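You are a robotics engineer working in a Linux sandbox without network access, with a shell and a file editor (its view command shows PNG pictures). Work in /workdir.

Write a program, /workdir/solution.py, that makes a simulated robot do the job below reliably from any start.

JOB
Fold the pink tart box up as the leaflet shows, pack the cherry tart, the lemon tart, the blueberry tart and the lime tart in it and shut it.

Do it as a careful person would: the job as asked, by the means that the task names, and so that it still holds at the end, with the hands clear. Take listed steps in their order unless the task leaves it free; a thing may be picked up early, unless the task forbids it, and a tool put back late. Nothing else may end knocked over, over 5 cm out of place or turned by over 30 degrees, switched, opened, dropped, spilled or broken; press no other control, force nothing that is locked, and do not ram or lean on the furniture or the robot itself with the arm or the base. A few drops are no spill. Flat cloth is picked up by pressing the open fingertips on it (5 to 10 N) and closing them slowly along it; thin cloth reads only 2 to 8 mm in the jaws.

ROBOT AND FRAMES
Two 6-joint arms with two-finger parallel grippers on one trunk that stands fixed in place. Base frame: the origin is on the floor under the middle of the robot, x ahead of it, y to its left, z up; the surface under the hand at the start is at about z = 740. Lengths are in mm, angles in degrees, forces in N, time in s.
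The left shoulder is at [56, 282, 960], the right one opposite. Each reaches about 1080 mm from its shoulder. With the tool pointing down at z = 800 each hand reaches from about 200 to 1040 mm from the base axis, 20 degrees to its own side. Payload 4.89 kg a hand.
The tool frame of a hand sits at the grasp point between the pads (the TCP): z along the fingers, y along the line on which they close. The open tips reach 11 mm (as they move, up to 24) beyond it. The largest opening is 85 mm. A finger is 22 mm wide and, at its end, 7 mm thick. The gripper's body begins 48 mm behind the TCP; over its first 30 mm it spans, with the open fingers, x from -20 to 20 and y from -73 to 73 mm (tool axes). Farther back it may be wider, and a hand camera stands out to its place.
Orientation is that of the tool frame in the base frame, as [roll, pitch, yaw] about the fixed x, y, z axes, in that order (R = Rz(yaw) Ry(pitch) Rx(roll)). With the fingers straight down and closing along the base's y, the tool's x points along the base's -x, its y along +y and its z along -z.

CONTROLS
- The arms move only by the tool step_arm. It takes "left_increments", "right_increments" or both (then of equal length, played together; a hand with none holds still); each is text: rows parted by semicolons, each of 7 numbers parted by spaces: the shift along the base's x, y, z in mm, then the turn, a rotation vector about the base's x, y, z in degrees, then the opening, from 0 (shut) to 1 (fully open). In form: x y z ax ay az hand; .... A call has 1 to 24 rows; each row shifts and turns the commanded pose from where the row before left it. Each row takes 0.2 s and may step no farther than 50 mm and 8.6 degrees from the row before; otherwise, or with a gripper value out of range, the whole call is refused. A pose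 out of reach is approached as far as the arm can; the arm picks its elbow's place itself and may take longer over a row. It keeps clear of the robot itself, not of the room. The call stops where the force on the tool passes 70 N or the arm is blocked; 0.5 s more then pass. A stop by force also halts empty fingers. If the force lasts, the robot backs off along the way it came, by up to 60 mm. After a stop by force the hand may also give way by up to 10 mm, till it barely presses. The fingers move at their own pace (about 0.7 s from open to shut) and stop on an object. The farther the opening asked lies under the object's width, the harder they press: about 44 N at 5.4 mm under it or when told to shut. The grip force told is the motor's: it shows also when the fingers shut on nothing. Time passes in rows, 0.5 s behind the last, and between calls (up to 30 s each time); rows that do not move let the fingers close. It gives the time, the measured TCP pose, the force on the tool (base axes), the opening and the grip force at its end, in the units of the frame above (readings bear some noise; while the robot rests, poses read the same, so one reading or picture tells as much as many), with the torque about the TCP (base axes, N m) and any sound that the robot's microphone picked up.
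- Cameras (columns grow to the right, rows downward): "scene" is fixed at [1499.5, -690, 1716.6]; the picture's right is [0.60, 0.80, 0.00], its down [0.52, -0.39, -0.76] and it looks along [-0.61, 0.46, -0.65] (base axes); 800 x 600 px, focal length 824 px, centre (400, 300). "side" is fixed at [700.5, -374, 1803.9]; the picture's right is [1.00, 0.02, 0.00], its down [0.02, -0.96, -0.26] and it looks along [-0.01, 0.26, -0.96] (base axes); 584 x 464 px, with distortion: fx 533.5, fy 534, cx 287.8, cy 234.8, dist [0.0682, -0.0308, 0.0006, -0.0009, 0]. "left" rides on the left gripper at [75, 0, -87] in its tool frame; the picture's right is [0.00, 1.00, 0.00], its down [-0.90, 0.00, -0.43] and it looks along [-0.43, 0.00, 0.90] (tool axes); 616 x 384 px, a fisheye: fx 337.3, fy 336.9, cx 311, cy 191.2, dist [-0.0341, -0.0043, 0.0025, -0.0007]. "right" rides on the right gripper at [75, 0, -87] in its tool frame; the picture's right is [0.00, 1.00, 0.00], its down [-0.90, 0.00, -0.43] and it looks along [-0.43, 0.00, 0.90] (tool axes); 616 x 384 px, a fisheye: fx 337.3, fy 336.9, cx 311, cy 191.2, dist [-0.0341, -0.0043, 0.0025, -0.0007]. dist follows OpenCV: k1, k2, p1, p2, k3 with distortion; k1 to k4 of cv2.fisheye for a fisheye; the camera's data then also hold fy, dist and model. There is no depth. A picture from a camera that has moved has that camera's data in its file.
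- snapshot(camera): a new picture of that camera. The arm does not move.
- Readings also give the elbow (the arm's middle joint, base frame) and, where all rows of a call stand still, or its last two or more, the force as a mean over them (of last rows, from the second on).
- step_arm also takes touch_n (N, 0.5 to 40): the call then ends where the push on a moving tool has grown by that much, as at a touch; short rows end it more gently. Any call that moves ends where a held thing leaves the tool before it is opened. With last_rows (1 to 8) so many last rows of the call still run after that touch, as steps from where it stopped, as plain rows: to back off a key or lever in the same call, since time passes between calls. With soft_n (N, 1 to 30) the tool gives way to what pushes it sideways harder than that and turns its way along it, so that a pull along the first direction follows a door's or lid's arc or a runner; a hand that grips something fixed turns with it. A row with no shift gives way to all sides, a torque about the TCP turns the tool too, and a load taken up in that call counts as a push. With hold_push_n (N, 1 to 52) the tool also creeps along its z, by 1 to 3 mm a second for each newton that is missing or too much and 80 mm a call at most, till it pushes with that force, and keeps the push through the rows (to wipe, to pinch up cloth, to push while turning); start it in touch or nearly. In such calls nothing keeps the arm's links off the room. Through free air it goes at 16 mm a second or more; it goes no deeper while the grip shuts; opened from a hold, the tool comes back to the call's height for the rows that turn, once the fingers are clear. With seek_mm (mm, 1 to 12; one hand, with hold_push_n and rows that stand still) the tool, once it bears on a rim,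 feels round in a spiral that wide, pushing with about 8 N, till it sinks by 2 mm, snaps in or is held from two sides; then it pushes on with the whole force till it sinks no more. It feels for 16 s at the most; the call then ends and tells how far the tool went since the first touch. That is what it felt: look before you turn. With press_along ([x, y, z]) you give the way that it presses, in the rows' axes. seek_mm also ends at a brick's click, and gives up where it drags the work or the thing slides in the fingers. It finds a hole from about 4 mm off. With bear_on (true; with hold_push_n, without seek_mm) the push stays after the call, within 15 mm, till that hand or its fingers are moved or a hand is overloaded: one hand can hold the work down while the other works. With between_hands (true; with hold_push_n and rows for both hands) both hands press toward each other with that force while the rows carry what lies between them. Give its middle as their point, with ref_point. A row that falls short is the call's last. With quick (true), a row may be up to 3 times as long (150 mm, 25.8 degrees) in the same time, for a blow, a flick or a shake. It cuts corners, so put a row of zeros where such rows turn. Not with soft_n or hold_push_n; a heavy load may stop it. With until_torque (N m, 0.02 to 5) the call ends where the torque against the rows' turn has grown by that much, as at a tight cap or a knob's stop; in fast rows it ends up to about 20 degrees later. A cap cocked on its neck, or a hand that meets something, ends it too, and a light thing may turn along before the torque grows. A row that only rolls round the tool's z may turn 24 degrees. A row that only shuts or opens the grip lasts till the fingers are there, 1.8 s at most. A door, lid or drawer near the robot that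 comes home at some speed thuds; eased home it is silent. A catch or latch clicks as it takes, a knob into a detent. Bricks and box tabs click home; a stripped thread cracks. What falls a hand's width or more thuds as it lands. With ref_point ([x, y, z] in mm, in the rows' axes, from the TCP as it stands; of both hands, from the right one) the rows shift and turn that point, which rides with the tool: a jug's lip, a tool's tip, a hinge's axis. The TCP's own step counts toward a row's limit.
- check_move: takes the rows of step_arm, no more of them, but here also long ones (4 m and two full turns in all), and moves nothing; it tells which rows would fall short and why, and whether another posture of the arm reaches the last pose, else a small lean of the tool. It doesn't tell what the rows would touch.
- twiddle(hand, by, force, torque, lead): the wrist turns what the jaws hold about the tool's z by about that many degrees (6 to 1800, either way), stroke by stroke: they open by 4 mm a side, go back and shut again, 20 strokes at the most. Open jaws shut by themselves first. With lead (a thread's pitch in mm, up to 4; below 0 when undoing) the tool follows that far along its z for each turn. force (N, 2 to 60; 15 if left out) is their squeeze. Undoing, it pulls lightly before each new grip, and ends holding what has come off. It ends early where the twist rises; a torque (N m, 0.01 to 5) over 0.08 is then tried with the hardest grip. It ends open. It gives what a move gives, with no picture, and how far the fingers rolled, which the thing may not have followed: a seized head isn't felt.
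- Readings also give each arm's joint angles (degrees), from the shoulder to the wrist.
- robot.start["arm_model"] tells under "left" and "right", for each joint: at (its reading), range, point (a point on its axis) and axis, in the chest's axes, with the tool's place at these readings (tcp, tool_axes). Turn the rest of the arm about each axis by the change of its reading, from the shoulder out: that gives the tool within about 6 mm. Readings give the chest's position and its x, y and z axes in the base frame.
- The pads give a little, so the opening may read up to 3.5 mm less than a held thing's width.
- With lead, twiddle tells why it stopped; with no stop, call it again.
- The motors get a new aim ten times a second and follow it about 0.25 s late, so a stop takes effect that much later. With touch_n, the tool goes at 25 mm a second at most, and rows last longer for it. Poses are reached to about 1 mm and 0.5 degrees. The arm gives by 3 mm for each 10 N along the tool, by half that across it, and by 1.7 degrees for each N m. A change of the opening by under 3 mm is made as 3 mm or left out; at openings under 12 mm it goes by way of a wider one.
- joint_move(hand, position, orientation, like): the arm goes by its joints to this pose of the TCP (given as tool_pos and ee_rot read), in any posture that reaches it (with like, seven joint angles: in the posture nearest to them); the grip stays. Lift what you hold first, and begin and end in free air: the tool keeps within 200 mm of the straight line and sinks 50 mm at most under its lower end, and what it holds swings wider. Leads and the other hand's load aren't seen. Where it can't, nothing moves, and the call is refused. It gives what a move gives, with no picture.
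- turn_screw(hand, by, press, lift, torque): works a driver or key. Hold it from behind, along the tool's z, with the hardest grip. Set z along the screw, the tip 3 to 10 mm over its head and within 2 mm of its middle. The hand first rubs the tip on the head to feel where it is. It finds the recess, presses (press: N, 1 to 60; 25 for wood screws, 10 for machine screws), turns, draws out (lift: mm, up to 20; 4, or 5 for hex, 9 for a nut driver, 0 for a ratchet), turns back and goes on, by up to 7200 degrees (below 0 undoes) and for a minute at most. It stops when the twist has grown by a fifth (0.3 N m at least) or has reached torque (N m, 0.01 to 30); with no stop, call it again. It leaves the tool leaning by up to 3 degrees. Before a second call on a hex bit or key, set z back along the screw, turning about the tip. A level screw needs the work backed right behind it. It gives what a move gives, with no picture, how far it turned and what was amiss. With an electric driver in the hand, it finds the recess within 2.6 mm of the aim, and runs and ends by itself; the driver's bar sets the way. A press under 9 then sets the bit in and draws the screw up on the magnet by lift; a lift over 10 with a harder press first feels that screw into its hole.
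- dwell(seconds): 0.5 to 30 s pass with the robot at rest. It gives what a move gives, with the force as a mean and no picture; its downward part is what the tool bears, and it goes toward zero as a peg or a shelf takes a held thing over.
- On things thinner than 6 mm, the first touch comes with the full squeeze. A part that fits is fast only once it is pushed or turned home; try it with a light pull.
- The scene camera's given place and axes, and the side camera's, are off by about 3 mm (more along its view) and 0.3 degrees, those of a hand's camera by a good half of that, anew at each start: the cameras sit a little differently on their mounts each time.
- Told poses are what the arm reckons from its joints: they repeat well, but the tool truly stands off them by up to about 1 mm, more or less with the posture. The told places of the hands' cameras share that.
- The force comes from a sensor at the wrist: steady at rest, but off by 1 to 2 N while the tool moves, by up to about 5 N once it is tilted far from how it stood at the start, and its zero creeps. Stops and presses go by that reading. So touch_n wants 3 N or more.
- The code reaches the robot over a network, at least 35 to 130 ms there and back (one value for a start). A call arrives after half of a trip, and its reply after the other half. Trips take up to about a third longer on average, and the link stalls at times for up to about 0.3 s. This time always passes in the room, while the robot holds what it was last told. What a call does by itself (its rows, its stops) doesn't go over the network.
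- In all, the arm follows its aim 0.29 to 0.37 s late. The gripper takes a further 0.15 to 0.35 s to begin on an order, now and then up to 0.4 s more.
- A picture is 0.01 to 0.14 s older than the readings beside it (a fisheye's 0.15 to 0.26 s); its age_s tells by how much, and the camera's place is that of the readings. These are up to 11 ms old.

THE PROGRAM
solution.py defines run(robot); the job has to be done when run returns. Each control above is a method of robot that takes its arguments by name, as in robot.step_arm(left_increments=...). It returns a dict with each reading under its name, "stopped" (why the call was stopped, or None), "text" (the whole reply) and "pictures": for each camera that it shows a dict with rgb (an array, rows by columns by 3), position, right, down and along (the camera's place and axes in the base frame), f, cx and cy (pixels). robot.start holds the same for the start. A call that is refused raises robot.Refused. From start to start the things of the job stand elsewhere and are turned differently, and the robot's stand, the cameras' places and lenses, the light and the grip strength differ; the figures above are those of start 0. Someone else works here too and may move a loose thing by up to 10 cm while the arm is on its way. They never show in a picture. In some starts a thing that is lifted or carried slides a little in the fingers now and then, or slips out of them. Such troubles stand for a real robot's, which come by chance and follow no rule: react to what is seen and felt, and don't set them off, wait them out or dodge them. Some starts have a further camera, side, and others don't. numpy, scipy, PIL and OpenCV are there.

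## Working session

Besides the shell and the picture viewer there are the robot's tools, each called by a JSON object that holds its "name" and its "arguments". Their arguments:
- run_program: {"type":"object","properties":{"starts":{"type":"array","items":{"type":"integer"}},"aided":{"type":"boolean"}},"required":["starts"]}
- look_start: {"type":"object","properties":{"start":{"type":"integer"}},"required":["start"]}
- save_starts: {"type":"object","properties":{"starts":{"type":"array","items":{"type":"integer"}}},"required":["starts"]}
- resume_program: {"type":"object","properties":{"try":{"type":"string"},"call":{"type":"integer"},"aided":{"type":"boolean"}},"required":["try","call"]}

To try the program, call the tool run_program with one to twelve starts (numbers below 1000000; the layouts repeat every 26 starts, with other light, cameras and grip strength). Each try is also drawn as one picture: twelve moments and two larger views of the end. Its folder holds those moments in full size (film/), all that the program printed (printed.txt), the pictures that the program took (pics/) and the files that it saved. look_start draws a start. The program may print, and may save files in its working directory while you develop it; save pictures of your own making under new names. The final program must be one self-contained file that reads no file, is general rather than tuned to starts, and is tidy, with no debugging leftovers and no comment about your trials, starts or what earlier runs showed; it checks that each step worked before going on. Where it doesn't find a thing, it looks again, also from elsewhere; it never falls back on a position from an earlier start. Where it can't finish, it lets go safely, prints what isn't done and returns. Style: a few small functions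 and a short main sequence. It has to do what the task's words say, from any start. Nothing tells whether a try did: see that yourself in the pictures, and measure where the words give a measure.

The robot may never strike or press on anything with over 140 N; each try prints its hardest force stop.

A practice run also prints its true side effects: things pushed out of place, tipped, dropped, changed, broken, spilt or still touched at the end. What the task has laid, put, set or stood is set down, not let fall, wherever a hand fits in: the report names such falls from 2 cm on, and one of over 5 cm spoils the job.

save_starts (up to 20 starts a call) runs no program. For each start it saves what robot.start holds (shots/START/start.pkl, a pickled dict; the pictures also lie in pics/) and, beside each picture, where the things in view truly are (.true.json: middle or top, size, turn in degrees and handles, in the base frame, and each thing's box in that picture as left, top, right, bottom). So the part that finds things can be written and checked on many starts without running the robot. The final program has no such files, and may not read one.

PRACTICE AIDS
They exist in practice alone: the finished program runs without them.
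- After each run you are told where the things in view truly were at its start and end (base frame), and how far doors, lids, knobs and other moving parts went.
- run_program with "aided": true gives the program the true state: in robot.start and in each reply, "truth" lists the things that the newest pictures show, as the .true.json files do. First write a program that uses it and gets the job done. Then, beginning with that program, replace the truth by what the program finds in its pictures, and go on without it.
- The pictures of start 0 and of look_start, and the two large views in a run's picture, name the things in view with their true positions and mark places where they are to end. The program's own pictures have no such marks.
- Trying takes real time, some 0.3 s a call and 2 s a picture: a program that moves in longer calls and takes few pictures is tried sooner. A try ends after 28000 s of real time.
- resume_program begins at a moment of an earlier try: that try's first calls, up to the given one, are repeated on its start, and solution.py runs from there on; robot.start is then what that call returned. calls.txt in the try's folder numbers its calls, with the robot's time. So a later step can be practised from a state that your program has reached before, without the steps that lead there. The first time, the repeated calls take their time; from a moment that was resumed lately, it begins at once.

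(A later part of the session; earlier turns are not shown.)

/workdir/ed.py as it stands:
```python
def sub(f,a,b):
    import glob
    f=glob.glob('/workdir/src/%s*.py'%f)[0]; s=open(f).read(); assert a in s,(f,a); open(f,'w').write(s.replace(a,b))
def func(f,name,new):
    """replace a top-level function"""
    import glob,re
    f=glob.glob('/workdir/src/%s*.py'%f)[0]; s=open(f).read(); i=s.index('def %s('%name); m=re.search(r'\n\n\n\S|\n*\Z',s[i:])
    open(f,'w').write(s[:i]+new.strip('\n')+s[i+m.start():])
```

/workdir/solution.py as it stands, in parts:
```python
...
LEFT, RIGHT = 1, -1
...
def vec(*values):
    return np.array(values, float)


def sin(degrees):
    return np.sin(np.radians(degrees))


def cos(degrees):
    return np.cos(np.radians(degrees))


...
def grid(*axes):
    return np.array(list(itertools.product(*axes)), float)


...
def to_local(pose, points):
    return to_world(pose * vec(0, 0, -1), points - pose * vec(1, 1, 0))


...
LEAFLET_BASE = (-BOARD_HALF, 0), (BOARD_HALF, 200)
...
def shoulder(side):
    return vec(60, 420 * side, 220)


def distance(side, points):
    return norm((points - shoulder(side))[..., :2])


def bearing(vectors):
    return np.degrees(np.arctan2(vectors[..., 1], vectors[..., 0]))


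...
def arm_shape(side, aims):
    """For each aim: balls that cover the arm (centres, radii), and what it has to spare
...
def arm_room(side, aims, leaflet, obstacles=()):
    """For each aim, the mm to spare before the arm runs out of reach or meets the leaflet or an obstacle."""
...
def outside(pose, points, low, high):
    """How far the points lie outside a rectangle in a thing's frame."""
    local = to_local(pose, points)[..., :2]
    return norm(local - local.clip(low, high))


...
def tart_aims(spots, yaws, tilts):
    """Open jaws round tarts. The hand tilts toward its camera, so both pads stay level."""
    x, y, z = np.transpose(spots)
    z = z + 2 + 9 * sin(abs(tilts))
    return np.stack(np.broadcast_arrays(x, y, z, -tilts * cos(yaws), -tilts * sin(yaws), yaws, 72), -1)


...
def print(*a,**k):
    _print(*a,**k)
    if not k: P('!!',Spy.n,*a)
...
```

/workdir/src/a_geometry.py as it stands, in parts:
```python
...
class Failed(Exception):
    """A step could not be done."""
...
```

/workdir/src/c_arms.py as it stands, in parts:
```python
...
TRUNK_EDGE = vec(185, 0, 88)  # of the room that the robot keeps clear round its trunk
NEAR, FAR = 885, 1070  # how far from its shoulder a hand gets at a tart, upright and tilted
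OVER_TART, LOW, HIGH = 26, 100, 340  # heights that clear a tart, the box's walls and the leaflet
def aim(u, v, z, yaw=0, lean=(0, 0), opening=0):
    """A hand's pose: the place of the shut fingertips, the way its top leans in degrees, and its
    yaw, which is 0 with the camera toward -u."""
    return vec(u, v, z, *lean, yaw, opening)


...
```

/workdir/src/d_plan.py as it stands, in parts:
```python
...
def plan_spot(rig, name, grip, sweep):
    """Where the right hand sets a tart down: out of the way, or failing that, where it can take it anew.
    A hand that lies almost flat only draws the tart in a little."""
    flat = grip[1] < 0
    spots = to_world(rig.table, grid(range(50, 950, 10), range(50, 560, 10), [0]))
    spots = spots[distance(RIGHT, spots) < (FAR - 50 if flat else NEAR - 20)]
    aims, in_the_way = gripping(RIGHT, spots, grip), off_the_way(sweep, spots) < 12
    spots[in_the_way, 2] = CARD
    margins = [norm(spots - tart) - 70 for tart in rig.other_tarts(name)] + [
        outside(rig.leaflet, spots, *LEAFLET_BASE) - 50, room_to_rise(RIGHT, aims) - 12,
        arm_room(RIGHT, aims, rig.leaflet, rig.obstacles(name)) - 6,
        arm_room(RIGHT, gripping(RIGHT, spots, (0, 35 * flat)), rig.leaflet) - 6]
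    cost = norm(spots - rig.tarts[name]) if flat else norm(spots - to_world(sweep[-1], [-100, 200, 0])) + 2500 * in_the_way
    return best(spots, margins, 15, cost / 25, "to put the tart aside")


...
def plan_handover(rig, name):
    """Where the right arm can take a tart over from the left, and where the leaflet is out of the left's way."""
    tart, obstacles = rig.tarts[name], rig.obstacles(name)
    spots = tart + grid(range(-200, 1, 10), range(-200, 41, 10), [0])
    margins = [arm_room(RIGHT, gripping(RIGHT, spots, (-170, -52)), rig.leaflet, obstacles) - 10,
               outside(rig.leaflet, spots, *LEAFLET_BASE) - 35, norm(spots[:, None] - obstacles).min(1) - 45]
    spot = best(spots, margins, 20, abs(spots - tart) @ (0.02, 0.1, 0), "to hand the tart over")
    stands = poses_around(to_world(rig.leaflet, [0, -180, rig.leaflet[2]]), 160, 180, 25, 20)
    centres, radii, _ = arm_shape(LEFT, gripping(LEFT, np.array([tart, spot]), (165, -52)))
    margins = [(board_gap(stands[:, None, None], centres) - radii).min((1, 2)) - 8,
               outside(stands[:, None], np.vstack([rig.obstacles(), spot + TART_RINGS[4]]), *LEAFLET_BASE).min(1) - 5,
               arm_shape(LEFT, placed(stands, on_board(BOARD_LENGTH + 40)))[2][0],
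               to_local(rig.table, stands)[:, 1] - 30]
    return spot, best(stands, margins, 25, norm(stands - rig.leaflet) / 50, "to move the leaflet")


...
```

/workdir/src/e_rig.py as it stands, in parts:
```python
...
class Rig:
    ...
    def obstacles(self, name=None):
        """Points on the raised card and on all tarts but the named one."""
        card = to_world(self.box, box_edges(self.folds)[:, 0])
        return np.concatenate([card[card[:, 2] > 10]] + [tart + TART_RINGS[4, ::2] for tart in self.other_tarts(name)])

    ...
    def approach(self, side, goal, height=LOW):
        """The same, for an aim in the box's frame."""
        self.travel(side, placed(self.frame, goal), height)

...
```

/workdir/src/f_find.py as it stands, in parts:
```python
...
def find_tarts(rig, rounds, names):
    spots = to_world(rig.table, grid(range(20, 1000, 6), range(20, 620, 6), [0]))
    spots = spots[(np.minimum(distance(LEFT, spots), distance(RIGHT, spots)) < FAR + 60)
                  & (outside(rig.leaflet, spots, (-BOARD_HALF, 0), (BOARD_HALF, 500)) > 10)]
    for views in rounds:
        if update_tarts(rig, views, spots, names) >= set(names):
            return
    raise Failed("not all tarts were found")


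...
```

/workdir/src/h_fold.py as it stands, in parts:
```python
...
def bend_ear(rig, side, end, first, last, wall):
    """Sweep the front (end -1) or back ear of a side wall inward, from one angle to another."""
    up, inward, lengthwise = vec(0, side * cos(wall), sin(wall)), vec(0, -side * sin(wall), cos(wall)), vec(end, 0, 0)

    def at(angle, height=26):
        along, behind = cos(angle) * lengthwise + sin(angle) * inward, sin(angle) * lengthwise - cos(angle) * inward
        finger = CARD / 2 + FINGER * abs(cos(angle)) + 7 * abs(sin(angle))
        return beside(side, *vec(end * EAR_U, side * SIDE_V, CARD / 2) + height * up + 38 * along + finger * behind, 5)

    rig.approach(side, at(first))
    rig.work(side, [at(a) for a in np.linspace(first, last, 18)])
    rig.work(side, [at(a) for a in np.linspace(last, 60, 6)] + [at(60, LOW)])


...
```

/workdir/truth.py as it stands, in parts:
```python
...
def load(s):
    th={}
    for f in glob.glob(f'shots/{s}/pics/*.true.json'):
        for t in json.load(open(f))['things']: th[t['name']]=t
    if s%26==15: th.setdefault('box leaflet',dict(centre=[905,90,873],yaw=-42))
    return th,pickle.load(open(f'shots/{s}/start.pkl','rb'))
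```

{"name": "run_program", "arguments": {"starts": [104,106,109,129], "aided": true}}

```text
start 104: the program ran to its end; ended at 1426 s after 659 calls; force stops 1, the hardest at 70 N; side effects: none; picture: runs/082_start104/film.png
truly, at the start (base frame, mm): pink tart box middle [637.0, 1.0, 741.0], turned -105.0 degrees; cherry tart middle [314.0, -185.0, 750.0], turned 106.0 degrees; pink tart box inside top [639.0, 0.0, 743.0], turned -105.0 degrees; lemon tart middle [431.0, -176.0, 750.0], turned -176.0 degrees; blueberry tart middle [1084.0, 146.0, 750.0], turned -41.0 degrees; lime tart middle [950.0, 133.0, 750.0], turned 46.0 degrees; box leaflet middle [665.0, 276.0, 873.0], turned -2.0 degrees; pink tart box left front ear middle [556.0, 133.0, 741.0], turned to -0.0 degrees (shut 90.0, open 0.0); pink tart box left side middle [665.0, 104.0, 741.0], turned to -0.0 degrees (shut 90.0, open 0.0); pink tart box right side middle [609.0, -103.0, 741.0], turned to -0.0 degrees (shut 90.0, open 0.0); pink tart box right back ear middle [717.0, -131.0, 741.0], turned to 0.0 degrees (shut 90.0, open 0.0); pink tart box front wall middle [529.0, 30.0, 741.0], turned to -0.0 degrees (shut 90.0, open 0.0); pink tart box right front ear middle [501.0, -74.0, 741.0], turned to -0.0 degrees (shut 90.0, open 0.0); pink tart box wall top middle [501.0, 37.0, 741.0], turned to -0.0 degrees (shut 90.0, open 0.0); pink tart box inner wall middle [473.0, 45.0, 741.0], turned to -0.0 degrees (shut 90.0, open 0.0); pink tart box left back ear middle [773.0, 75.0, 741.0], turned to 0.0 degrees (shut 90.0, open 0.0)
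truly, at the end (base frame, mm): pink tart box middle [507.0, -75.0, 741.0], turned -98.0 degrees; cherry tart middle [468.0, -102.0, 753.0], turned 20.0 degrees; pink tart box inside top [508.0, -75.0, 743.0], turned -98.0 degrees; lemon tart middle [532.0, -111.0, 753.0], turned 137.0 degrees; blueberry tart middle [542.0, -48.0, 753.0], turned -39.0 degrees; lime tart middle [477.0, -38.0, 753.0], turned -42.0 degrees
truly, parts that move: pink tart box left front ear turns from 90 (shut) to 0 (open) degrees: -0 at the start, -18.2 to 152.5 on the way, 89.6 at the end; pink tart box left side turns from 90 (shut) to 0 (open) degrees: -0 at the start, -0 to 143.4 on the way, 89.5 at the end; pink tart box right side turns from 90 (shut) to 0 (open) degrees: -0 at the start, -0 to 143.8 on the way, 89.5 at the end; pink tart box right back ear turns from 90 (shut) to 0 (open) degrees: 0 at the start, -19.2 to 172 on the way, 90.4 at the end; pink tart box front wall turns from 90 (shut) to 0 (open) degrees: -0 at the start, -0 to 94.8 on the way, 89.4 at the end; pink tart box right front ear turns from 90 (shut) to 0 (open) degrees: -0 at the start, -19.3 to 149.4 on the way, 89.6 at the end; pink tart box wall top turns from 90 (shut) to 0 (open) degrees: -0 at the start, -0 to 96.5 on the way, 90.4 at the end; pink tart box inner wall turns from 90 (shut) to 0 (open) degrees: -0 at the start, -0 to 109.1 on the way, 88.8 at the end
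fold_ears: stopped in row 11 (right hand): the force on the tool passed its limit at 70 N (the readings are from after the stop); the commanded pose is now the measured one
pack: there is no tart in the jaws

start 106: the program ran to its end; ended at 1284 s after 587 calls; force stops 0; side effects: none; picture: runs/082_start106/film.png
truly, at the start (base frame, mm): pink tart box middle [592.0, 70.0, 741.0], turned -107.0 degrees; cherry tart middle [319.0, -51.0, 750.0], turned -27.0 degrees; pink tart box inside top [593.0, 69.0, 743.0], turned -107.0 degrees; lemon tart middle [338.0, 148.0, 750.0], turned 166.0 degrees; blueberry tart middle [1049.0, 67.0, 750.0], turned 10.0 degrees; lime tart middle [955.0, -98.0, 750.0], turned 75.0 degrees; box leaflet middle [717.0, 309.0, 873.0], turned -5.0 degrees; pink tart box left side middle [623.0, 172.0, 741.0], turned to -0.0 degrees (shut 90.0, open 0.0); pink tart box right side middle [560.0, -33.0, 741.0], turned to -0.0 degrees (shut 90.0, open 0.0); pink tart box left back ear middle [730.0, 139.0, 741.0], turned to 0.0 degrees (shut 90.0, open 0.0); pink tart box left front ear middle [516.0, 205.0, 741.0], turned to -0.0 degrees (shut 90.0, open 0.0); pink tart box right back ear middle [666.0, -66.0, 741.0], turned to 0.0 degrees (shut 90.0, open 0.0); pink tart box right front ear middle [452.0, 1.0, 741.0], turned to -0.0 degrees (shut 90.0, open 0.0); pink tart box left lid wing middle [833.0, 96.0, 741.0], turned to 0.0 degrees (shut 90.0, open 0.0); pink tart box right lid wing middle [775.0, -89.0, 741.0], turned to 0.0 degrees (shut 90.0, open 0.0); pink tart box back wall middle [699.0, 36.0, 741.0], turned to -0.0 degrees (shut 90.0, open 0.0)
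truly, at the end (base frame, mm): pink tart box middle [526.0, -69.0, 741.0], turned -98.0 degrees; cherry tart middle [492.0, -96.0, 753.0], turned -42.0 degrees; pink tart box inside top [528.0, -69.0, 743.0], turned -98.0 degrees; lemon tart middle [557.0, -106.0, 753.0], turned 50.0 degrees; blueberry tart middle [566.0, -40.0, 753.0], turned 28.0 degrees; lime tart middle [500.0, -34.0, 753.0], turned 1.0 degrees
truly, parts that move: pink tart box left side turns from 90 (shut) to 0 (open) degrees: -0 at the start, -0 to 143.2 on the way, 89.5 at the end; pink tart box right side turns from 90 (shut) to 0 (open) degrees: -0 at the start, -0 to 143.5 on the way, 89.5 at the end; pink tart box left back ear turns from 90 (shut) to 0 (open) degrees: 0 at the start, -17.9 to 172 on the way, 89.7 at the end; pink tart box left front ear turns from 90 (shut) to 0 (open) degrees: -0 at the start, -17.9 to 149.4 on the way, 89.6 at the end; pink tart box right back ear turns from 90 (shut) to 0 (open) degrees: 0 at the start, -18.6 to 172 on the way, 89.6 at the end; pink tart box right front ear turns from 90 (shut) to 0 (open) degrees: -0 at the start, -18.6 to 148.1 on the way, 89.6 at the end; pink tart box left lid wing turns from 90 (shut) to 0 (open) degrees: 0 at the start, -0.1 to 172 on the way, 92.7 at the end; pink tart box right lid wing turns from 90 (shut) to 0 (open) degrees: 0 at the start, 0 to 172 on the way, 90.5 at the end

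start 109: the program ran to its end; ended at 743 s after 343 calls; force stops 0; side effects: none; picture: runs/082_start109/film.png
truly, at the start (base frame, mm): pink tart box middle [701.0, 146.0, 741.0], turned -68.0 degrees; cherry tart middle [384.0, 10.0, 750.0], turned 21.0 degrees; pink tart box inside top [702.0, 146.0, 743.0], turned -68.0 degrees; lemon tart middle [301.0, 205.0, 750.0], turned -130.0 degrees; blueberry tart middle [994.0, -18.0, 750.0], turned 160.0 degrees; lime tart middle [1085.0, 153.0, 750.0], turned 54.0 degrees; box leaflet middle [605.0, 405.0, 873.0], turned 2.0 degrees; pink tart box left front ear middle [556.0, 203.0, 741.0], turned to -0.0 degrees (shut 90.0, open 0.0); pink tart box left side middle [661.0, 245.0, 741.0], turned to -0.0 degrees (shut 90.0, open 0.0); pink tart box wall top middle [570.0, 93.0, 741.0], turned to -0.0 degrees (shut 90.0, open 0.0); pink tart box inner wall middle [543.0, 82.0, 741.0], turned to -0.0 degrees (shut 90.0, open 0.0); pink tart box right front ear middle [637.0, 4.0, 741.0], turned to -0.0 degrees (shut 90.0, open 0.0); pink tart box front wall middle [597.0, 104.0, 741.0], turned to -0.0 degrees (shut 90.0, open 0.0); pink tart box left back ear middle [764.0, 287.0, 741.0], turned to 0.0 degrees (shut 90.0, open 0.0); pink tart box right side middle [741.0, 46.0, 741.0], turned to -0.0 degrees (shut 90.0, open 0.0); pink tart box back wall middle [805.0, 188.0, 741.0], turned to -0.0 degrees (shut 90.0, open 0.0)
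truly, at the end (base frame, mm): pink tart box middle [523.0, 21.0, 742.0], turned -97.0 degrees; cherry tart middle [328.0, 295.0, 750.0], turned 37.0 degrees; pink tart box inside top [525.0, 21.0, 743.0], turned -97.0 degrees; lemon tart middle [440.0, 253.0, 750.0], turned -139.0 degrees; blueberry tart middle [1084.0, 9.0, 750.0], turned 157.0 degrees; lime tart middle [517.0, 261.0, 750.0], turned 77.0 degrees; box leaflet middle [606.0, 418.0, 873.0], turned 3.0 degrees
truly, parts that move: pink tart box left front ear turns from 90 (shut) to 0 (open) degrees: -0 at the start, -0 to -0 on the way, 0 at the end; pink tart box left side turns from 90 (shut) to 0 (open) degrees: -0 at the start, -0 to -0 on the way, 0 at the end; pink tart box wall top turns from 90 (shut) to 0 (open) degrees: -0 at the start, -0 to -0 on the way, 0 at the end; pink tart box inner wall turns from 90 (shut) to 0 (open) degrees: -0 at the start, -0 to -0 on the way, 0 at the end; pink tart box right front ear turns from 90 (shut) to 0 (open) degrees: -0 at the start, -16.5 to -0 on the way, -4.5 at the end; pink tart box front wall turns from 90 (shut) to 0 (open) degrees: -0 at the start, -0 to -0 on the way, 0 at the end; pink tart box left back ear turns from 90 (shut) to 0 (open) degrees: 0 at the start, 0 to 0 on the way, 0 at the end; pink tart box right side turns from 90 (shut) to 0 (open) degrees: -0 at the start, -0 to 142.6 on the way, 74.1 at the end
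stage_tarts: no room to grip the tart
draw_in: no room to grip the tart
draw_in: no room to grip the tart
draw_in: no room to grip the tart
draw_in: no room to grip the tart
stage_tarts: no room to grip the tart
draw_in: no room to grip the tart
draw_in: no room to grip the tart
draw_in: no room to grip the tart
draw_in: no room to grip the tart
stage_tarts: no room to grip the tart
draw_in: no room to grip the tart
draw_in: no room to grip the tart
draw_in: no room to grip the tart
draw_in: no room to grip the tart
move_leaflet: stopped in row 11 (left hand): the held thing left the tool; the commanded pose is now the measured one
stage_tarts: no room to grip the tart
draw_in: no room to grip the tart
draw_in: no room to grip the tart
draw_in: no room to grip the tart
draw_in: no room to grip the tart
stage_tarts: no room to grip the tart
Not done: stage_tarts, fold_side, fold_side, fold_ears, fold_ears, fold_front, fold_wing, fold_wing, fold_flap, raise_back, pack, pack, pack, pack, shut

start 129: the program ran to its end; ended at 1375 s after 619 calls; force stops 0; side effects: none; picture: runs/082_start129/film.png
truly, at the start (base frame, mm): pink tart box middle [629.0, -74.0, 741.0], turned -90.0 degrees; cherry tart middle [255.0, -212.0, 750.0], turned 10.0 degrees; pink tart box inside top [630.0, -74.0, 743.0], turned -90.0 degrees; lemon tart middle [335.0, -135.0, 750.0], turned -87.0 degrees; blueberry tart middle [1014.0, -170.0, 750.0], turned -161.0 degrees; lime tart middle [1034.0, 74.0, 750.0], turned -77.0 degrees; box leaflet middle [726.0, 170.0, 873.0], turned -2.0 degrees; pink tart box right front ear middle [516.0, -181.0, 741.0], turned to -0.0 degrees (shut 90.0, open 0.0); pink tart box right side middle [629.0, -181.0,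 741.0], turned to -0.0 degrees (shut 90.0, open 0.0); pink tart box left side middle [628.0, 33.0, 741.0], turned to -0.0 degrees (shut 90.0, open 0.0); pink tart box left front ear middle [516.0, 33.0, 741.0], turned to -0.0 degrees (shut 90.0, open 0.0); pink tart box left back ear middle [740.0, 33.0, 741.0], turned to 0.0 degrees (shut 90.0, open 0.0); pink tart box right back ear middle [741.0, -181.0, 741.0], turned to 0.0 degrees (shut 90.0, open 0.0); pink tart box front wall middle [516.0, -74.0, 741.0], turned to -0.0 degrees (shut 90.0, open 0.0); pink tart box wall top middle [487.0, -74.0, 741.0], turned to -0.0 degrees (shut 90.0, open 0.0); pink tart box inner wall middle [459.0, -74.0, 741.0], turned to -0.0 degrees (shut 90.0, open 0.0)
truly, at the end (base frame, mm): pink tart box middle [508.0, -171.0, 741.0], turned -99.0 degrees; cherry tart middle [473.0, -198.0, 753.0], turned 11.0 degrees; pink tart box inside top [510.0, -172.0, 743.0], turned -99.0 degrees; lemon tart middle [541.0, -211.0, 753.0], turned -171.0 degrees; blueberry tart middle [548.0, -142.0, 753.0], turned -134.0 degrees; lime tart middle [482.0, -132.0, 753.0], turned -159.0 degrees
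truly, parts that move: pink tart box right front ear turns from 90 (shut) to 0 (open) degrees: -0 at the start, -19.9 to 148.4 on the way, 89.6 at the end; pink tart box right side turns from 90 (shut) to 0 (open) degrees: -0 at the start, -0 to 144.1 on the way, 89.5 at the end; pink tart box left side turns from 90 (shut) to 0 (open) degrees: -0 at the start, -0 to 143.3 on the way, 89.5 at the end; pink tart box left front ear turns from 90 (shut) to 0 (open) degrees: -0 at the start, -18.1 to 149.2 on the way, 89.6 at the end; pink tart box left back ear turns from 90 (shut) to 0 (open) degrees: 0 at the start, -18 to 172 on the way, 89.9 at the end; pink tart box right back ear turns from 90 (shut) to 0 (open) degrees: 0 at the start, -19.9 to 172 on the way, 89.6 at the end; pink tart box front wall turns from 90 (shut) to 0 (open) degrees: -0 at the start, -0 to 93 on the way, 89.4 at the end; pink tart box wall top turns from 90 (shut) to 0 (open) degrees: -0 at the start, -0 to 98.2 on the way, 89.4 at the end
```

```bash
cd /workdir; grep -v '^hold\|^edge\|^confirm\|^squeeze\|^carried' runs/082_start109/log.txt | head -40 | cut -c1-220; echo; grep -v '^edge\|^squeeze\|^carried\|^hover' runs/082_start104/log.txt | cut -c1-220
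```

```text
== 0 survey from 0 t=34 
hover cherry (0 0) 100 che:(-1.9 0.3) (1 -2 0)
hover cherry (0 0) 26 che:(-2.9 -0.7) (-1 -1 0)
hover lemon (0 0) 100 lem:(-3.8 -2.1) che:(-2.8 -4.1) (-2 0 0)
hover lemon (0 0) 26 lem:(-3.8 -3.1) che:(-3.8 -6.1) (0 -1 0)
hover blueberry (0 25) 100 blu:(-4.8 0.3) (1 -1 0)
hover blueberry (0 25) 26 blu:(-10.8 -1.7) (84 25 0)
!! 67 stage_tarts: no room to grip the tart
leaflet (603.8 304.4 0.97) (605 405 873) 2
leaflet (581.8 -14.59 9.16) (577 86 876) 9
hover lime (165 -45) 100 lim:(0.4 0.7) blu:(0.4 4.7) (2 8 0)
hover lime (165 -45) 26 lim:(-1.6 2.7) blu:(0.4 4.7) (-2 2 0)
leaflet (581.8 -14.59 9.16) (577 86 876) 9
leaflet (612.9 317.5 4.91) (612 421 873) 4
hover lime (-165 -52) 100 lim:(1 0.4) blu:(-1 2.4) (3 -1 0)
hover lime (-165 -52) 26 lim:(1 -0.6) blu:(-5 3.4) (0 -1 0)
hover lime (0 35) 100 lim:(-0.3 1.8) (-2 2 0)
hover lime (0 35) 26 lim:(0.7 1.8) (1 0 0)
== 1 stage_tarts from 21 t=314 
hover lemon (-35 0) 100 lim:(-5.3 1.1) lem:(-4.3 0.1) che:(0.7 -1.9) (0 2 0)
hover lemon (-35 0) 26 lim:(-4.3 1.1) lem:(-4.3 1.1) che:(1.7 -1.9) (0 1 0)
!! pry slipped right side 7.5
!! pry slipped right side 9
== 2 fold_side -1 from 161 t=419 H44-44 rbe=-4 rfe=-4 rs=74
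== 3 haul from 206 t=446 
== 4 true_up from 218 t=465 
leaflet (612.7 317.8 4.91) (612 421 873) 4
leaflet (769 322.5 -0.59) (777 425 873) -2
!! 240 draw_in: no room to grip the tart
!! 240 draw_in: no room to grip the tart
!! 240 draw_in: no room to grip the tart
!! 240 draw_in: no room to grip the tart
leaflet (769 322.5 -0.53) (777 425 873) -2
leaflet (606.2 317.8 4.09) (606 420 873) 3
!! 253 stage_tarts: no room to grip the tart
leaflet (606 317.8 4.16) (606 420 873) 3
leaflet (768.3 324.6 -0.84) (776 427 873) -2
!! 267 draw_in: no room to grip the tart
!! 267 draw_in: no room to grip the tart
!! 267 draw_in: no room to grip the tart

== 0 survey from 0 t=19 
== 1 stage_tarts from 13 t=95 
hold seen (1.4 0.3) 0.1
confirm right side 0.00 0.04 err ((-0.7 0.5) -0.3)
== 2 fold_side -1 from 52 t=155 H45-46 rbe=-6 rfe=-6 rs=75
== 3 haul from 76 t=182 
== 4 true_up from 88 t=200 
leaflet (664.2 175.5 -2.06) (665 276 873) -2
leaflet (802.9 -99.72 -14.25) (828 -5 876) -14
leaflet (802.9 -101 -13.56) (828 -5 876) -14
leaflet (667.4 190.8 -3) (674 290 873) -4
== 5 stage_tarts from 96 t=498 
hold seen (-1.1 0.5) 0.3
confirm left side 0.02 0.50 err ((2.9 -2.8) 1.2)
== 7 fold_side 1 from 237 t=556 H44-45 lbe=-6 lfe=-6 ls=74
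hold seen (-1.7 0.9) 0.4
confirm left front ear 0.00 0.07 err ((0.6 -0.4) 0.3)
confirm left back ear 0.00 0.00 err ((0.6 -0.4) 0.3)
== 8 fold_ears 1 from 261 t=617 H44-45 lbe=80 lfe=79
hold seen (7.5 -3) 0.8
300 travel r[393.8 -174.2 44.4] w0/18.0 F[-1 -1 2] H[-2 -1 2|523.5 -35.6 -7.6] stopped in row 11 (right hand): the force on the tool passed its limit at 70 N (the readings are from after the stop); the commanded pose is 
!! 300 fold_ears: stopped in row 11 (right hand): the force on the tool passed its limit at 70 N (the readings are from after the stop); the commanded pose is now the measured one
hold seen (0.5 2) -0.1
confirm right front ear 0.00 0.20 err ((-0.3 -0.5) 0.3)
confirm right back ear 0.00 0.00 err ((-0.3 -0.5) 0.3)
== 9 fold_ears -1 from 286 t=726 H2-46 rbe=83 rfe=77
hold seen (0.4 -0.5) 0.6
374 push_foot r[-66.5 1.4 8.2] w0/23.1 F[-0 1 -0] H[-12 1 50|64.4 -3.2 6.5] | 3 -3 0  fw=90 iw=99 lbe=80 lfe=90 ls=90 rbe=83 rfe=90 rs=89 wt=80 heard: click, click click, click
== 10 fold_front from 330 t=845 H43-56 fw=89 iw=88 lfe=90 ls=90 rfe=90 rs=89 wt=91
hold seen (-3.7 -1.6) 0.8
confirm right wing 0.00 0.05 err ((3.5 -3.4) 1.3)
== 11 fold_wing -1 from 380 t=923 H45-47 rbe=92 rlw=93
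hold seen (0.4 2.3) 0
confirm left wing 0.00 0.30 err ((3.8 -0.2) -0.3)
== 12 fold_wing 1 from 410 t=991 H45-47 lbe=91 llw=93
hold seen (-3.7 -2.7) 0.9
confirm flap 0.10 0.81 err ((-2 0.2) -0.1)
== 13 fold_flap from 437 t=1053 H45-46 lf=50
hold seen (5.3 -3) 0.8
confirm back 0.02 0.17 err ((3.5 -0.5) 0.1)
== 14 raise_back from 462 t=1104 H43-49 bw=30 l=-1 rlw=91
packed -1.27
packed -0
== 15 pack cherry from 481 t=1155 
packed -1.28
532 carry r[375.3 239.5 19.3] w49/0.1 F[-0 1 -1] stopped in row 5 (right hand): the held thing left the tool; the commanded pose is now the measured one
!! 546 pack: there is no tart in the jaws
packed -1.28
packed -0.08
== 16 pack lemon from 508 t=1270 
packed -1.22
packed -0.11
== 17 pack blueberry from 580 t=1315 
packed -1.23
packed 0.01
== 18 pack lime from 606 t=1362 
hold seen (3.8 -2.8) 0.7
shut (-0.87 -0.76 -0.87 -1) (4.67 2.7)
== 19 shut from 633 t=1421  bw=89 l=93 lf=87 rbe=90
== 20 park 1 from 658 t=1426 
calls 659
```

View /workdir/runs/082_start109/film.png

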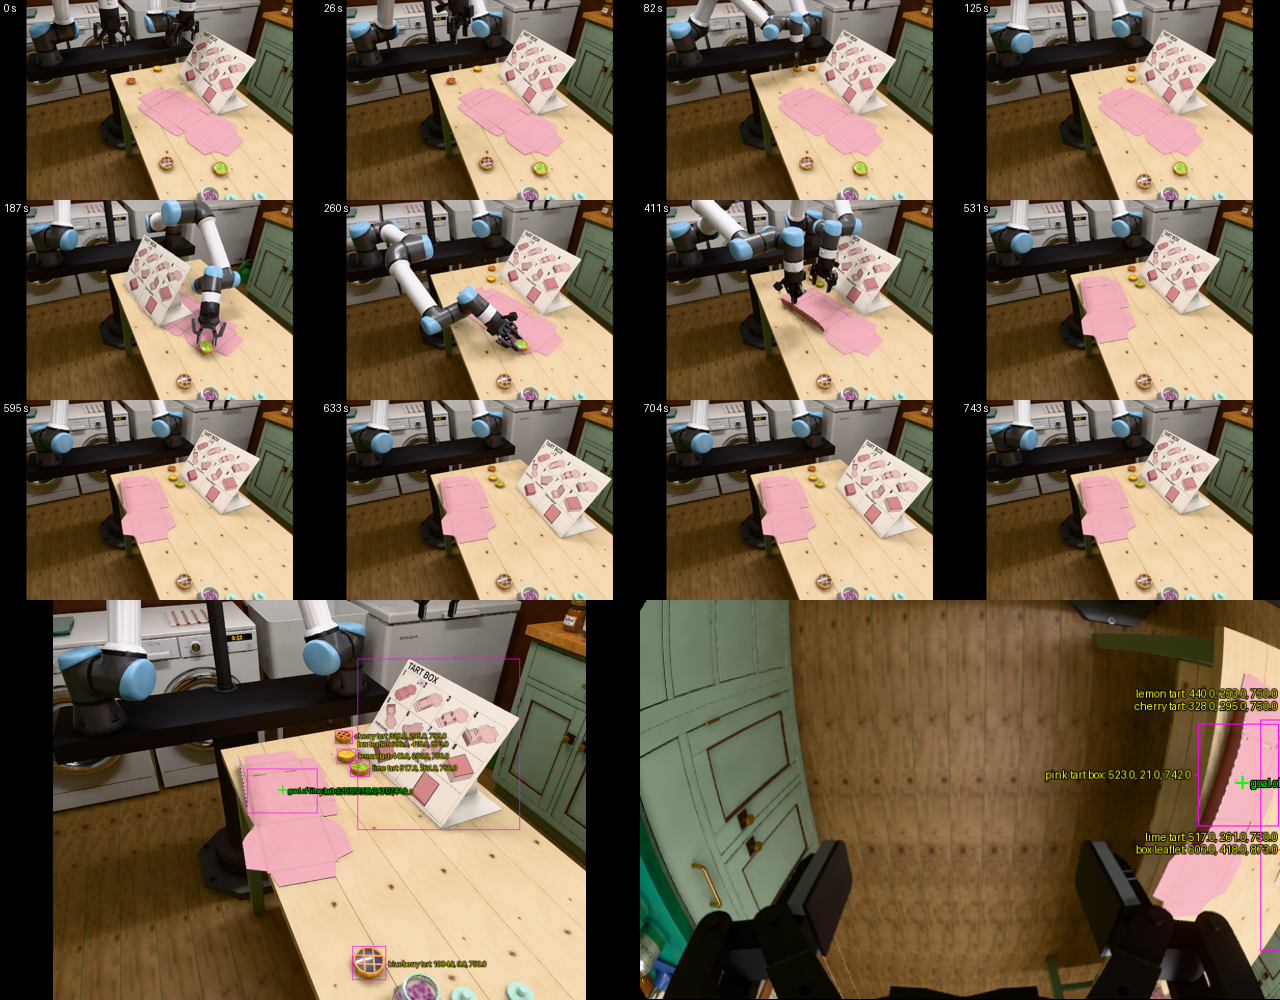

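```bash
cd /workdir && ./F >/dev/null && cat > t18.py <<'E'
from solution import *
leaf=vec(600,900,0)
for side in (RIGHT,LEFT):
  for tilt in (-45,-52,-58,-64):
    out=[]
    for d in range(1060,1140,2):
        t=shoulder(side)*vec(1,1,0)+d*vec(cos(22),-side*sin(22),0)
        g=grid(range(-180,181,5),[tilt]); a=tart_aims(t,g[:,0]+bearing(t-shoulder(side)),g[:,1])
        m=arm_room(side,a,leaf)
        if m.max()>6:
            c,r,_=arm_shape(side,a[m.argmax()][None]); out=(d,g[m.argmax()],(c[0,:35,2]-r[:35]).min().round(1))
    print(side,tilt,out)
import pickle
L=pickle.load(open('layouts.pkl','rb'))
print(type(L), L[0])
E
python3 t18.py; cat dry.py
```

```text
-1 -45 (1076, array([-180.,  -45.]), np.float64(50.2))
-1 -52 (1084, array([-180.,  -52.]), np.float64(36.7))
-1 -58 (1086, array([180., -58.]), np.float64(7.2))
-1 -64 (1086, array([-180.,  -64.]), np.float64(-22.9))
1 -45 (1076, array([-180.,  -45.]), np.float64(50.2))
1 -52 (1084, array([-180.,  -52.]), np.float64(36.7))
1 -58 (1086, array([-180.,  -58.]), np.float64(7.2))
1 -64 (1086, array([-180.,  -64.]), np.float64(-22.9))
<class 'dict'> (array([ 234.  , -239.75,    0.  ]), array([636.    ,   3.75  , -14.8125]), array([649.    , 180.75  ,  -0.9375]), {'cherry': array([ 314., -185.,    0.]), 'lemon': array([ 431., -176.,    0.]), 'blueberry': array([1084.,  146.,    0.]), 'lime': array([950., 133.,   0.])})
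"""offline dry run: ideal robot, truth instead of vision; reports the least margins per step"""
import pickle,sys,glob,traceback
from multiprocessing import Pool
TR={}; P=lambda *a,**k:0
exec(''.join(open(f).read() for f in sorted(glob.glob('src/*.py'))))
SRC=''.join(open(f).read() for f in sorted(glob.glob('src/*.py'))).split('\n')
L=pickle.load(open('layouts.pkl','rb'))
class R: Refused=KeyError; start={}
class Dry(Rig):
    def take_measured_aim(s,side): pass
    def tip(s,side): return s.aims[side][:3].copy()
    def wait(s,*a): pass
    def look(s,*c): return [0]
    def read(s,side,w): return max(s.aims[side][6],3) if w=='gripper_width' else 1
    def press(s): pass
    def force(s,side):
        f=sys._getframe(1); s.clicks=2
        if 'idle =' in SRC[f.f_lineno-1]: return vec(0,0,0)
        if f.f_code.co_name=='push_foot': return vec(50,0,0)
        return vec(*f.f_locals['out'][:2],0)*9 if 'out' in f.f_locals else vec(0,0,10)
    def move(s,side,aims,step=35,**o):
        path=[s.aims[side]]
        for g in unwound(side,aims):
            c=g-path[-1]; path+=list(np.linspace(path[-1],g,2+int(max(norm(c[:3])/30,norm(c[3:6])/7)))[1:])
        path=np.array(path); s.aims[side]=path[-1]; fn=[f.name for f in traceback.extract_stack() if f.name not in('move','work','approach')][-2:]
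        c,r,sp=arm_shape(side,path); cur=[f.f_locals['name'] for f,_ in traceback.walk_stack(sys._getframe()) if f.f_code.co_name in('put_aside','pack')]; ob=s.obstacles(cur[0]) if cur else np.concatenate([t+TART_RINGS[4] for t in s.tarts.values()]+[np.zeros((1,3))-999])
        for k,m in (('reach',np.min(sp)),('leaf',(board_gap(s.leaflet,c)-r).min()),('arms',arms_apart(*(path,s.aims[-side][None])[::side]).min()),('obst',(KDTree(ob).query(c)[0]-r).min())):
            key=(s.step,k)
            if m<s.M.get(key,(99,))[0]: s.M[key]=(m,HAND[side][0],fn[-1] if fn[-1] not in('travel','rise') else '/'.join(fn))
        return False
def go(n):
    tb,b,l,T=L[n]; g=globals(); rig=Dry(R); rig.M={}; out=[]
    rig.table,rig.box,rig.leaflet,rig.tarts=tb,b.copy(),l,dict(T)
    try: rig.work_pose=plan_work_pose(tb,l)
    except Failed as e: return n,[e],{}
    rig.stops=plan_hauls(tb,b,rig.work_pose)
    g['fit_box']=lambda rig,v:rig.box.copy(); g['update_tarts']=lambda rig,*a:set(rig.tarts); g['fit']=lambda *a:(rig.leaflet,1); g['contrast']=lambda *a:[1]; g['likeness']=lambda *a:np.ones((1,1))
    def conf(rig,f,s=RIGHT): overview(rig,s); rig.folds.update(f)
    def fe(rig,side,at,length): rig.approach(side,at(length+10,0),0); return 0
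    def sq(rig,side): rig.aims[side][6]=TART_GRIP
    seq=itertools.cycle([False,True]); g['squeeze']=sq; g['lies_at']=lambda rig,u,v:(overview(rig),next(seq))[1]
    g['confirm']=conf; g['check_shut']=overview; g['feel_edge']=fe
    for st,*a in STEPS[1:]:
        rig.step=st.__name__+''.join(str(x)[:3] for x in a[:1]); rig.cur=a[0] if a else None; rig.tartstep=rig.cur in PLACES
        try:
            if st is true_up: overview(rig,LEFT)
            else: st(rig,*a)
        except Failed as e:
            out.append(f'FAIL {rig.step} {e}')
            break
    return n,out,rig.M
if __name__=='__main__':
    lim=dict(reach=1,leaf=3,arms=float(sys.argv[1]),obst=0); agg={}
    for n,out,M in Pool(2).map(go,eval(sys.argv[2]) if len(sys.argv)>2 else range(26),1):
        if out: print(n,*out)
        for (st,k),(m,h,fn) in M.items():
            if m<lim[k] and fn!='move_leaflet': agg.setdefault((k,st,h,fn),[]).append((round(m),n))
    for k,v in sorted(agg.items()): print(*k,len(v),*['%d:%d'%x[::-1] for x in sorted(v)[:7]])
```

```bash
cd /workdir && for d in runs/0[5-8]*; do [ -f $d/log.txt ] && awk -v d=$d '/^hover/ {n=split($0,a,"("); split(a[n],b," "); if (b[1]*b[1]+b[2]*b[2]>900) print d, $2, a[n]} /box has moved/ {print d,$0}' $d/log.txt; done; for d in runs/0[5-8]*; do grep -l "== 0 survey" $d/log.txt 2>/dev/null; done | sed 's/.*start//; s/\/.*//' | sort -nu | tr '\n' ' '
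```

```text
runs/057_start31 lime 160 -45) 
runs/057_start31 lime 160 -45) 
runs/057_start31 lime 160 -45) 
runs/057_start31 lime 160 -45) 
runs/057_start31 lime 160 -45) 
runs/057_start31 lime 160 -45) 
runs/057_start31 lime 160 -45) 
runs/057_start31 lime 160 -45) 
runs/057_start31 lime 160 -45) 
runs/057_start31 lime 160 -45) 
runs/057_start31 lime 160 -45) 
runs/057_start31 lime 160 -45) 
runs/057_start31 lime 160 -45) 
runs/057_start31 lime 160 -45) 
runs/057_start31 lime 160 -45) 
runs/061_start26 lime -44 -23 0)
runs/061_start28 cherry -39 -55 0)
runs/064_start31 cherry -29 -57 0)
runs/064_start31 !! 425 raise_back: the box has moved
runs/064_start31 !! 437 raise_back: the box has moved
runs/064_start31 !! 449 raise_back: the box has moved
runs/064_start48 cherry 21 86 0)
runs/064_start49 cherry -56 -13 0)
runs/072_start27 blueberry 37 -2 0)
runs/072_start29 lime 32 -25 0)
runs/072_start64 lemon -42 -56 0)
runs/077_start42 blueberry -32 80 0)
runs/077_start58 lemon -51 -6 0)
runs/077_start58 lemon 95 -5 0)
runs/077_start61 lemon -74 57 0)
runs/080_start52 cherry -11 -34 0)
runs/080_start67 cherry 42 36 0)
runs/082_start109 blueberry 84 25 0)
13 26 27 28 29 30 31 33 34 35 36 37 38 41 42 43 44 45 46 48 49 50 51 52 57 58 59 61 64 66 67 73 92 104 106 109 129 
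```

```bash
cd /workdir && cat > t18.py <<'E'
from solution import *
import pickle
L=pickle.load(open('layouts.pkl','rb'))
rng=np.random.default_rng(0); D=[];D0=[]
for n in range(26):
    tb,b,l,T=L[n]
    D0.append(sorted(int(min(distance(LEFT,t),distance(RIGHT,t))) for t in T.values())[-2:])
    for t in T.values():
        a=rng.uniform(0,360,500); r=rng.uniform(35,100,500); p=t+np.c_[r*cos(a),r*sin(a),0*r]
        ok=(outside(b,p,(-194,-133),(345,133))>30)&(outside(l,p,*LEAFLET_BASE)>30)&(to_local(tb,p)[:,:2].min(1)>30)
        d=np.minimum(distance(LEFT,p),distance(RIGHT,p))[ok]
        D.append([(d>x).mean() for x in (1086,1096,1110,1120,1135)] if len(d) else [0]*5)
print(np.mean(D,0)); print(D0)
E
python3 t18.py
```

```text
[0.05051188 0.03560372 0.01939177 0.0110517  0.00337054]
[[935, 1060], [945, 1034], [951, 1050], [807, 1054], [860, 995], [1016, 1059], [879, 1047], [948, 963], [909, 1038], [953, 982], [930, 979], [961, 1009], [953, 1004], [996, 1034], [835, 994], [862, 1011], [929, 1058], [906, 996], [936, 968], [902, 969], [1047, 1051], [891, 1019], [888, 1040], [1025, 1050], [963, 1050], [986, 1033]]
```

```bash
cd /workdir && python3 - <<'E'
from ed import *
sub('h',"    rig.approach(side, at(first))\n","    rig.approach(side, at(first) + aim(0, 12 * side, 0))\n")
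sub('c',"NEAR, FAR = 885, 1070  # how far from its shoulder a hand gets at a tart, upright and tilted","NEAR, FAR, FARTHEST = 885, 1020, 1086  # how far from its shoulder a hand gets at a tart: upright, tilted, almost flat")
sub('d',"(FAR - 50 if flat","(FAR if flat")
sub('f',"< FAR + 60)","< FARTHEST + 45)")
sub('d',"""    tart, obstacles = rig.tarts[name], rig.obstacles(name)
    spots = tart + grid(""","""    tart, obstacles = rig.tarts[name], rig.obstacles(name)
    if distance(LEFT, tart) > FARTHEST:
        raise Failed(f"the {name} tart is out of reach")
    spots = tart + grid(""")
E
grep -n "FAR\b" src/*.py; time OMP_NUM_THREADS=1 timeout 560 python3 dry.py 5
```

```text
src/c_arms.py:9:NEAR, FAR, FARTHEST = 885, 1020, 1086  # how far from its shoulder a hand gets at a tart: upright, tilted, almost flat
src/d_plan.py:108:    spots = spots[distance(RIGHT, spots) < (FAR if flat else NEAR - 20)]
real	2m22.803s
user	4m2.378s
sys	0m27.986s
```

```bash
cd /workdir && ./F && cp solution.py final_v1.py
```

```text
1279 solution.py
```

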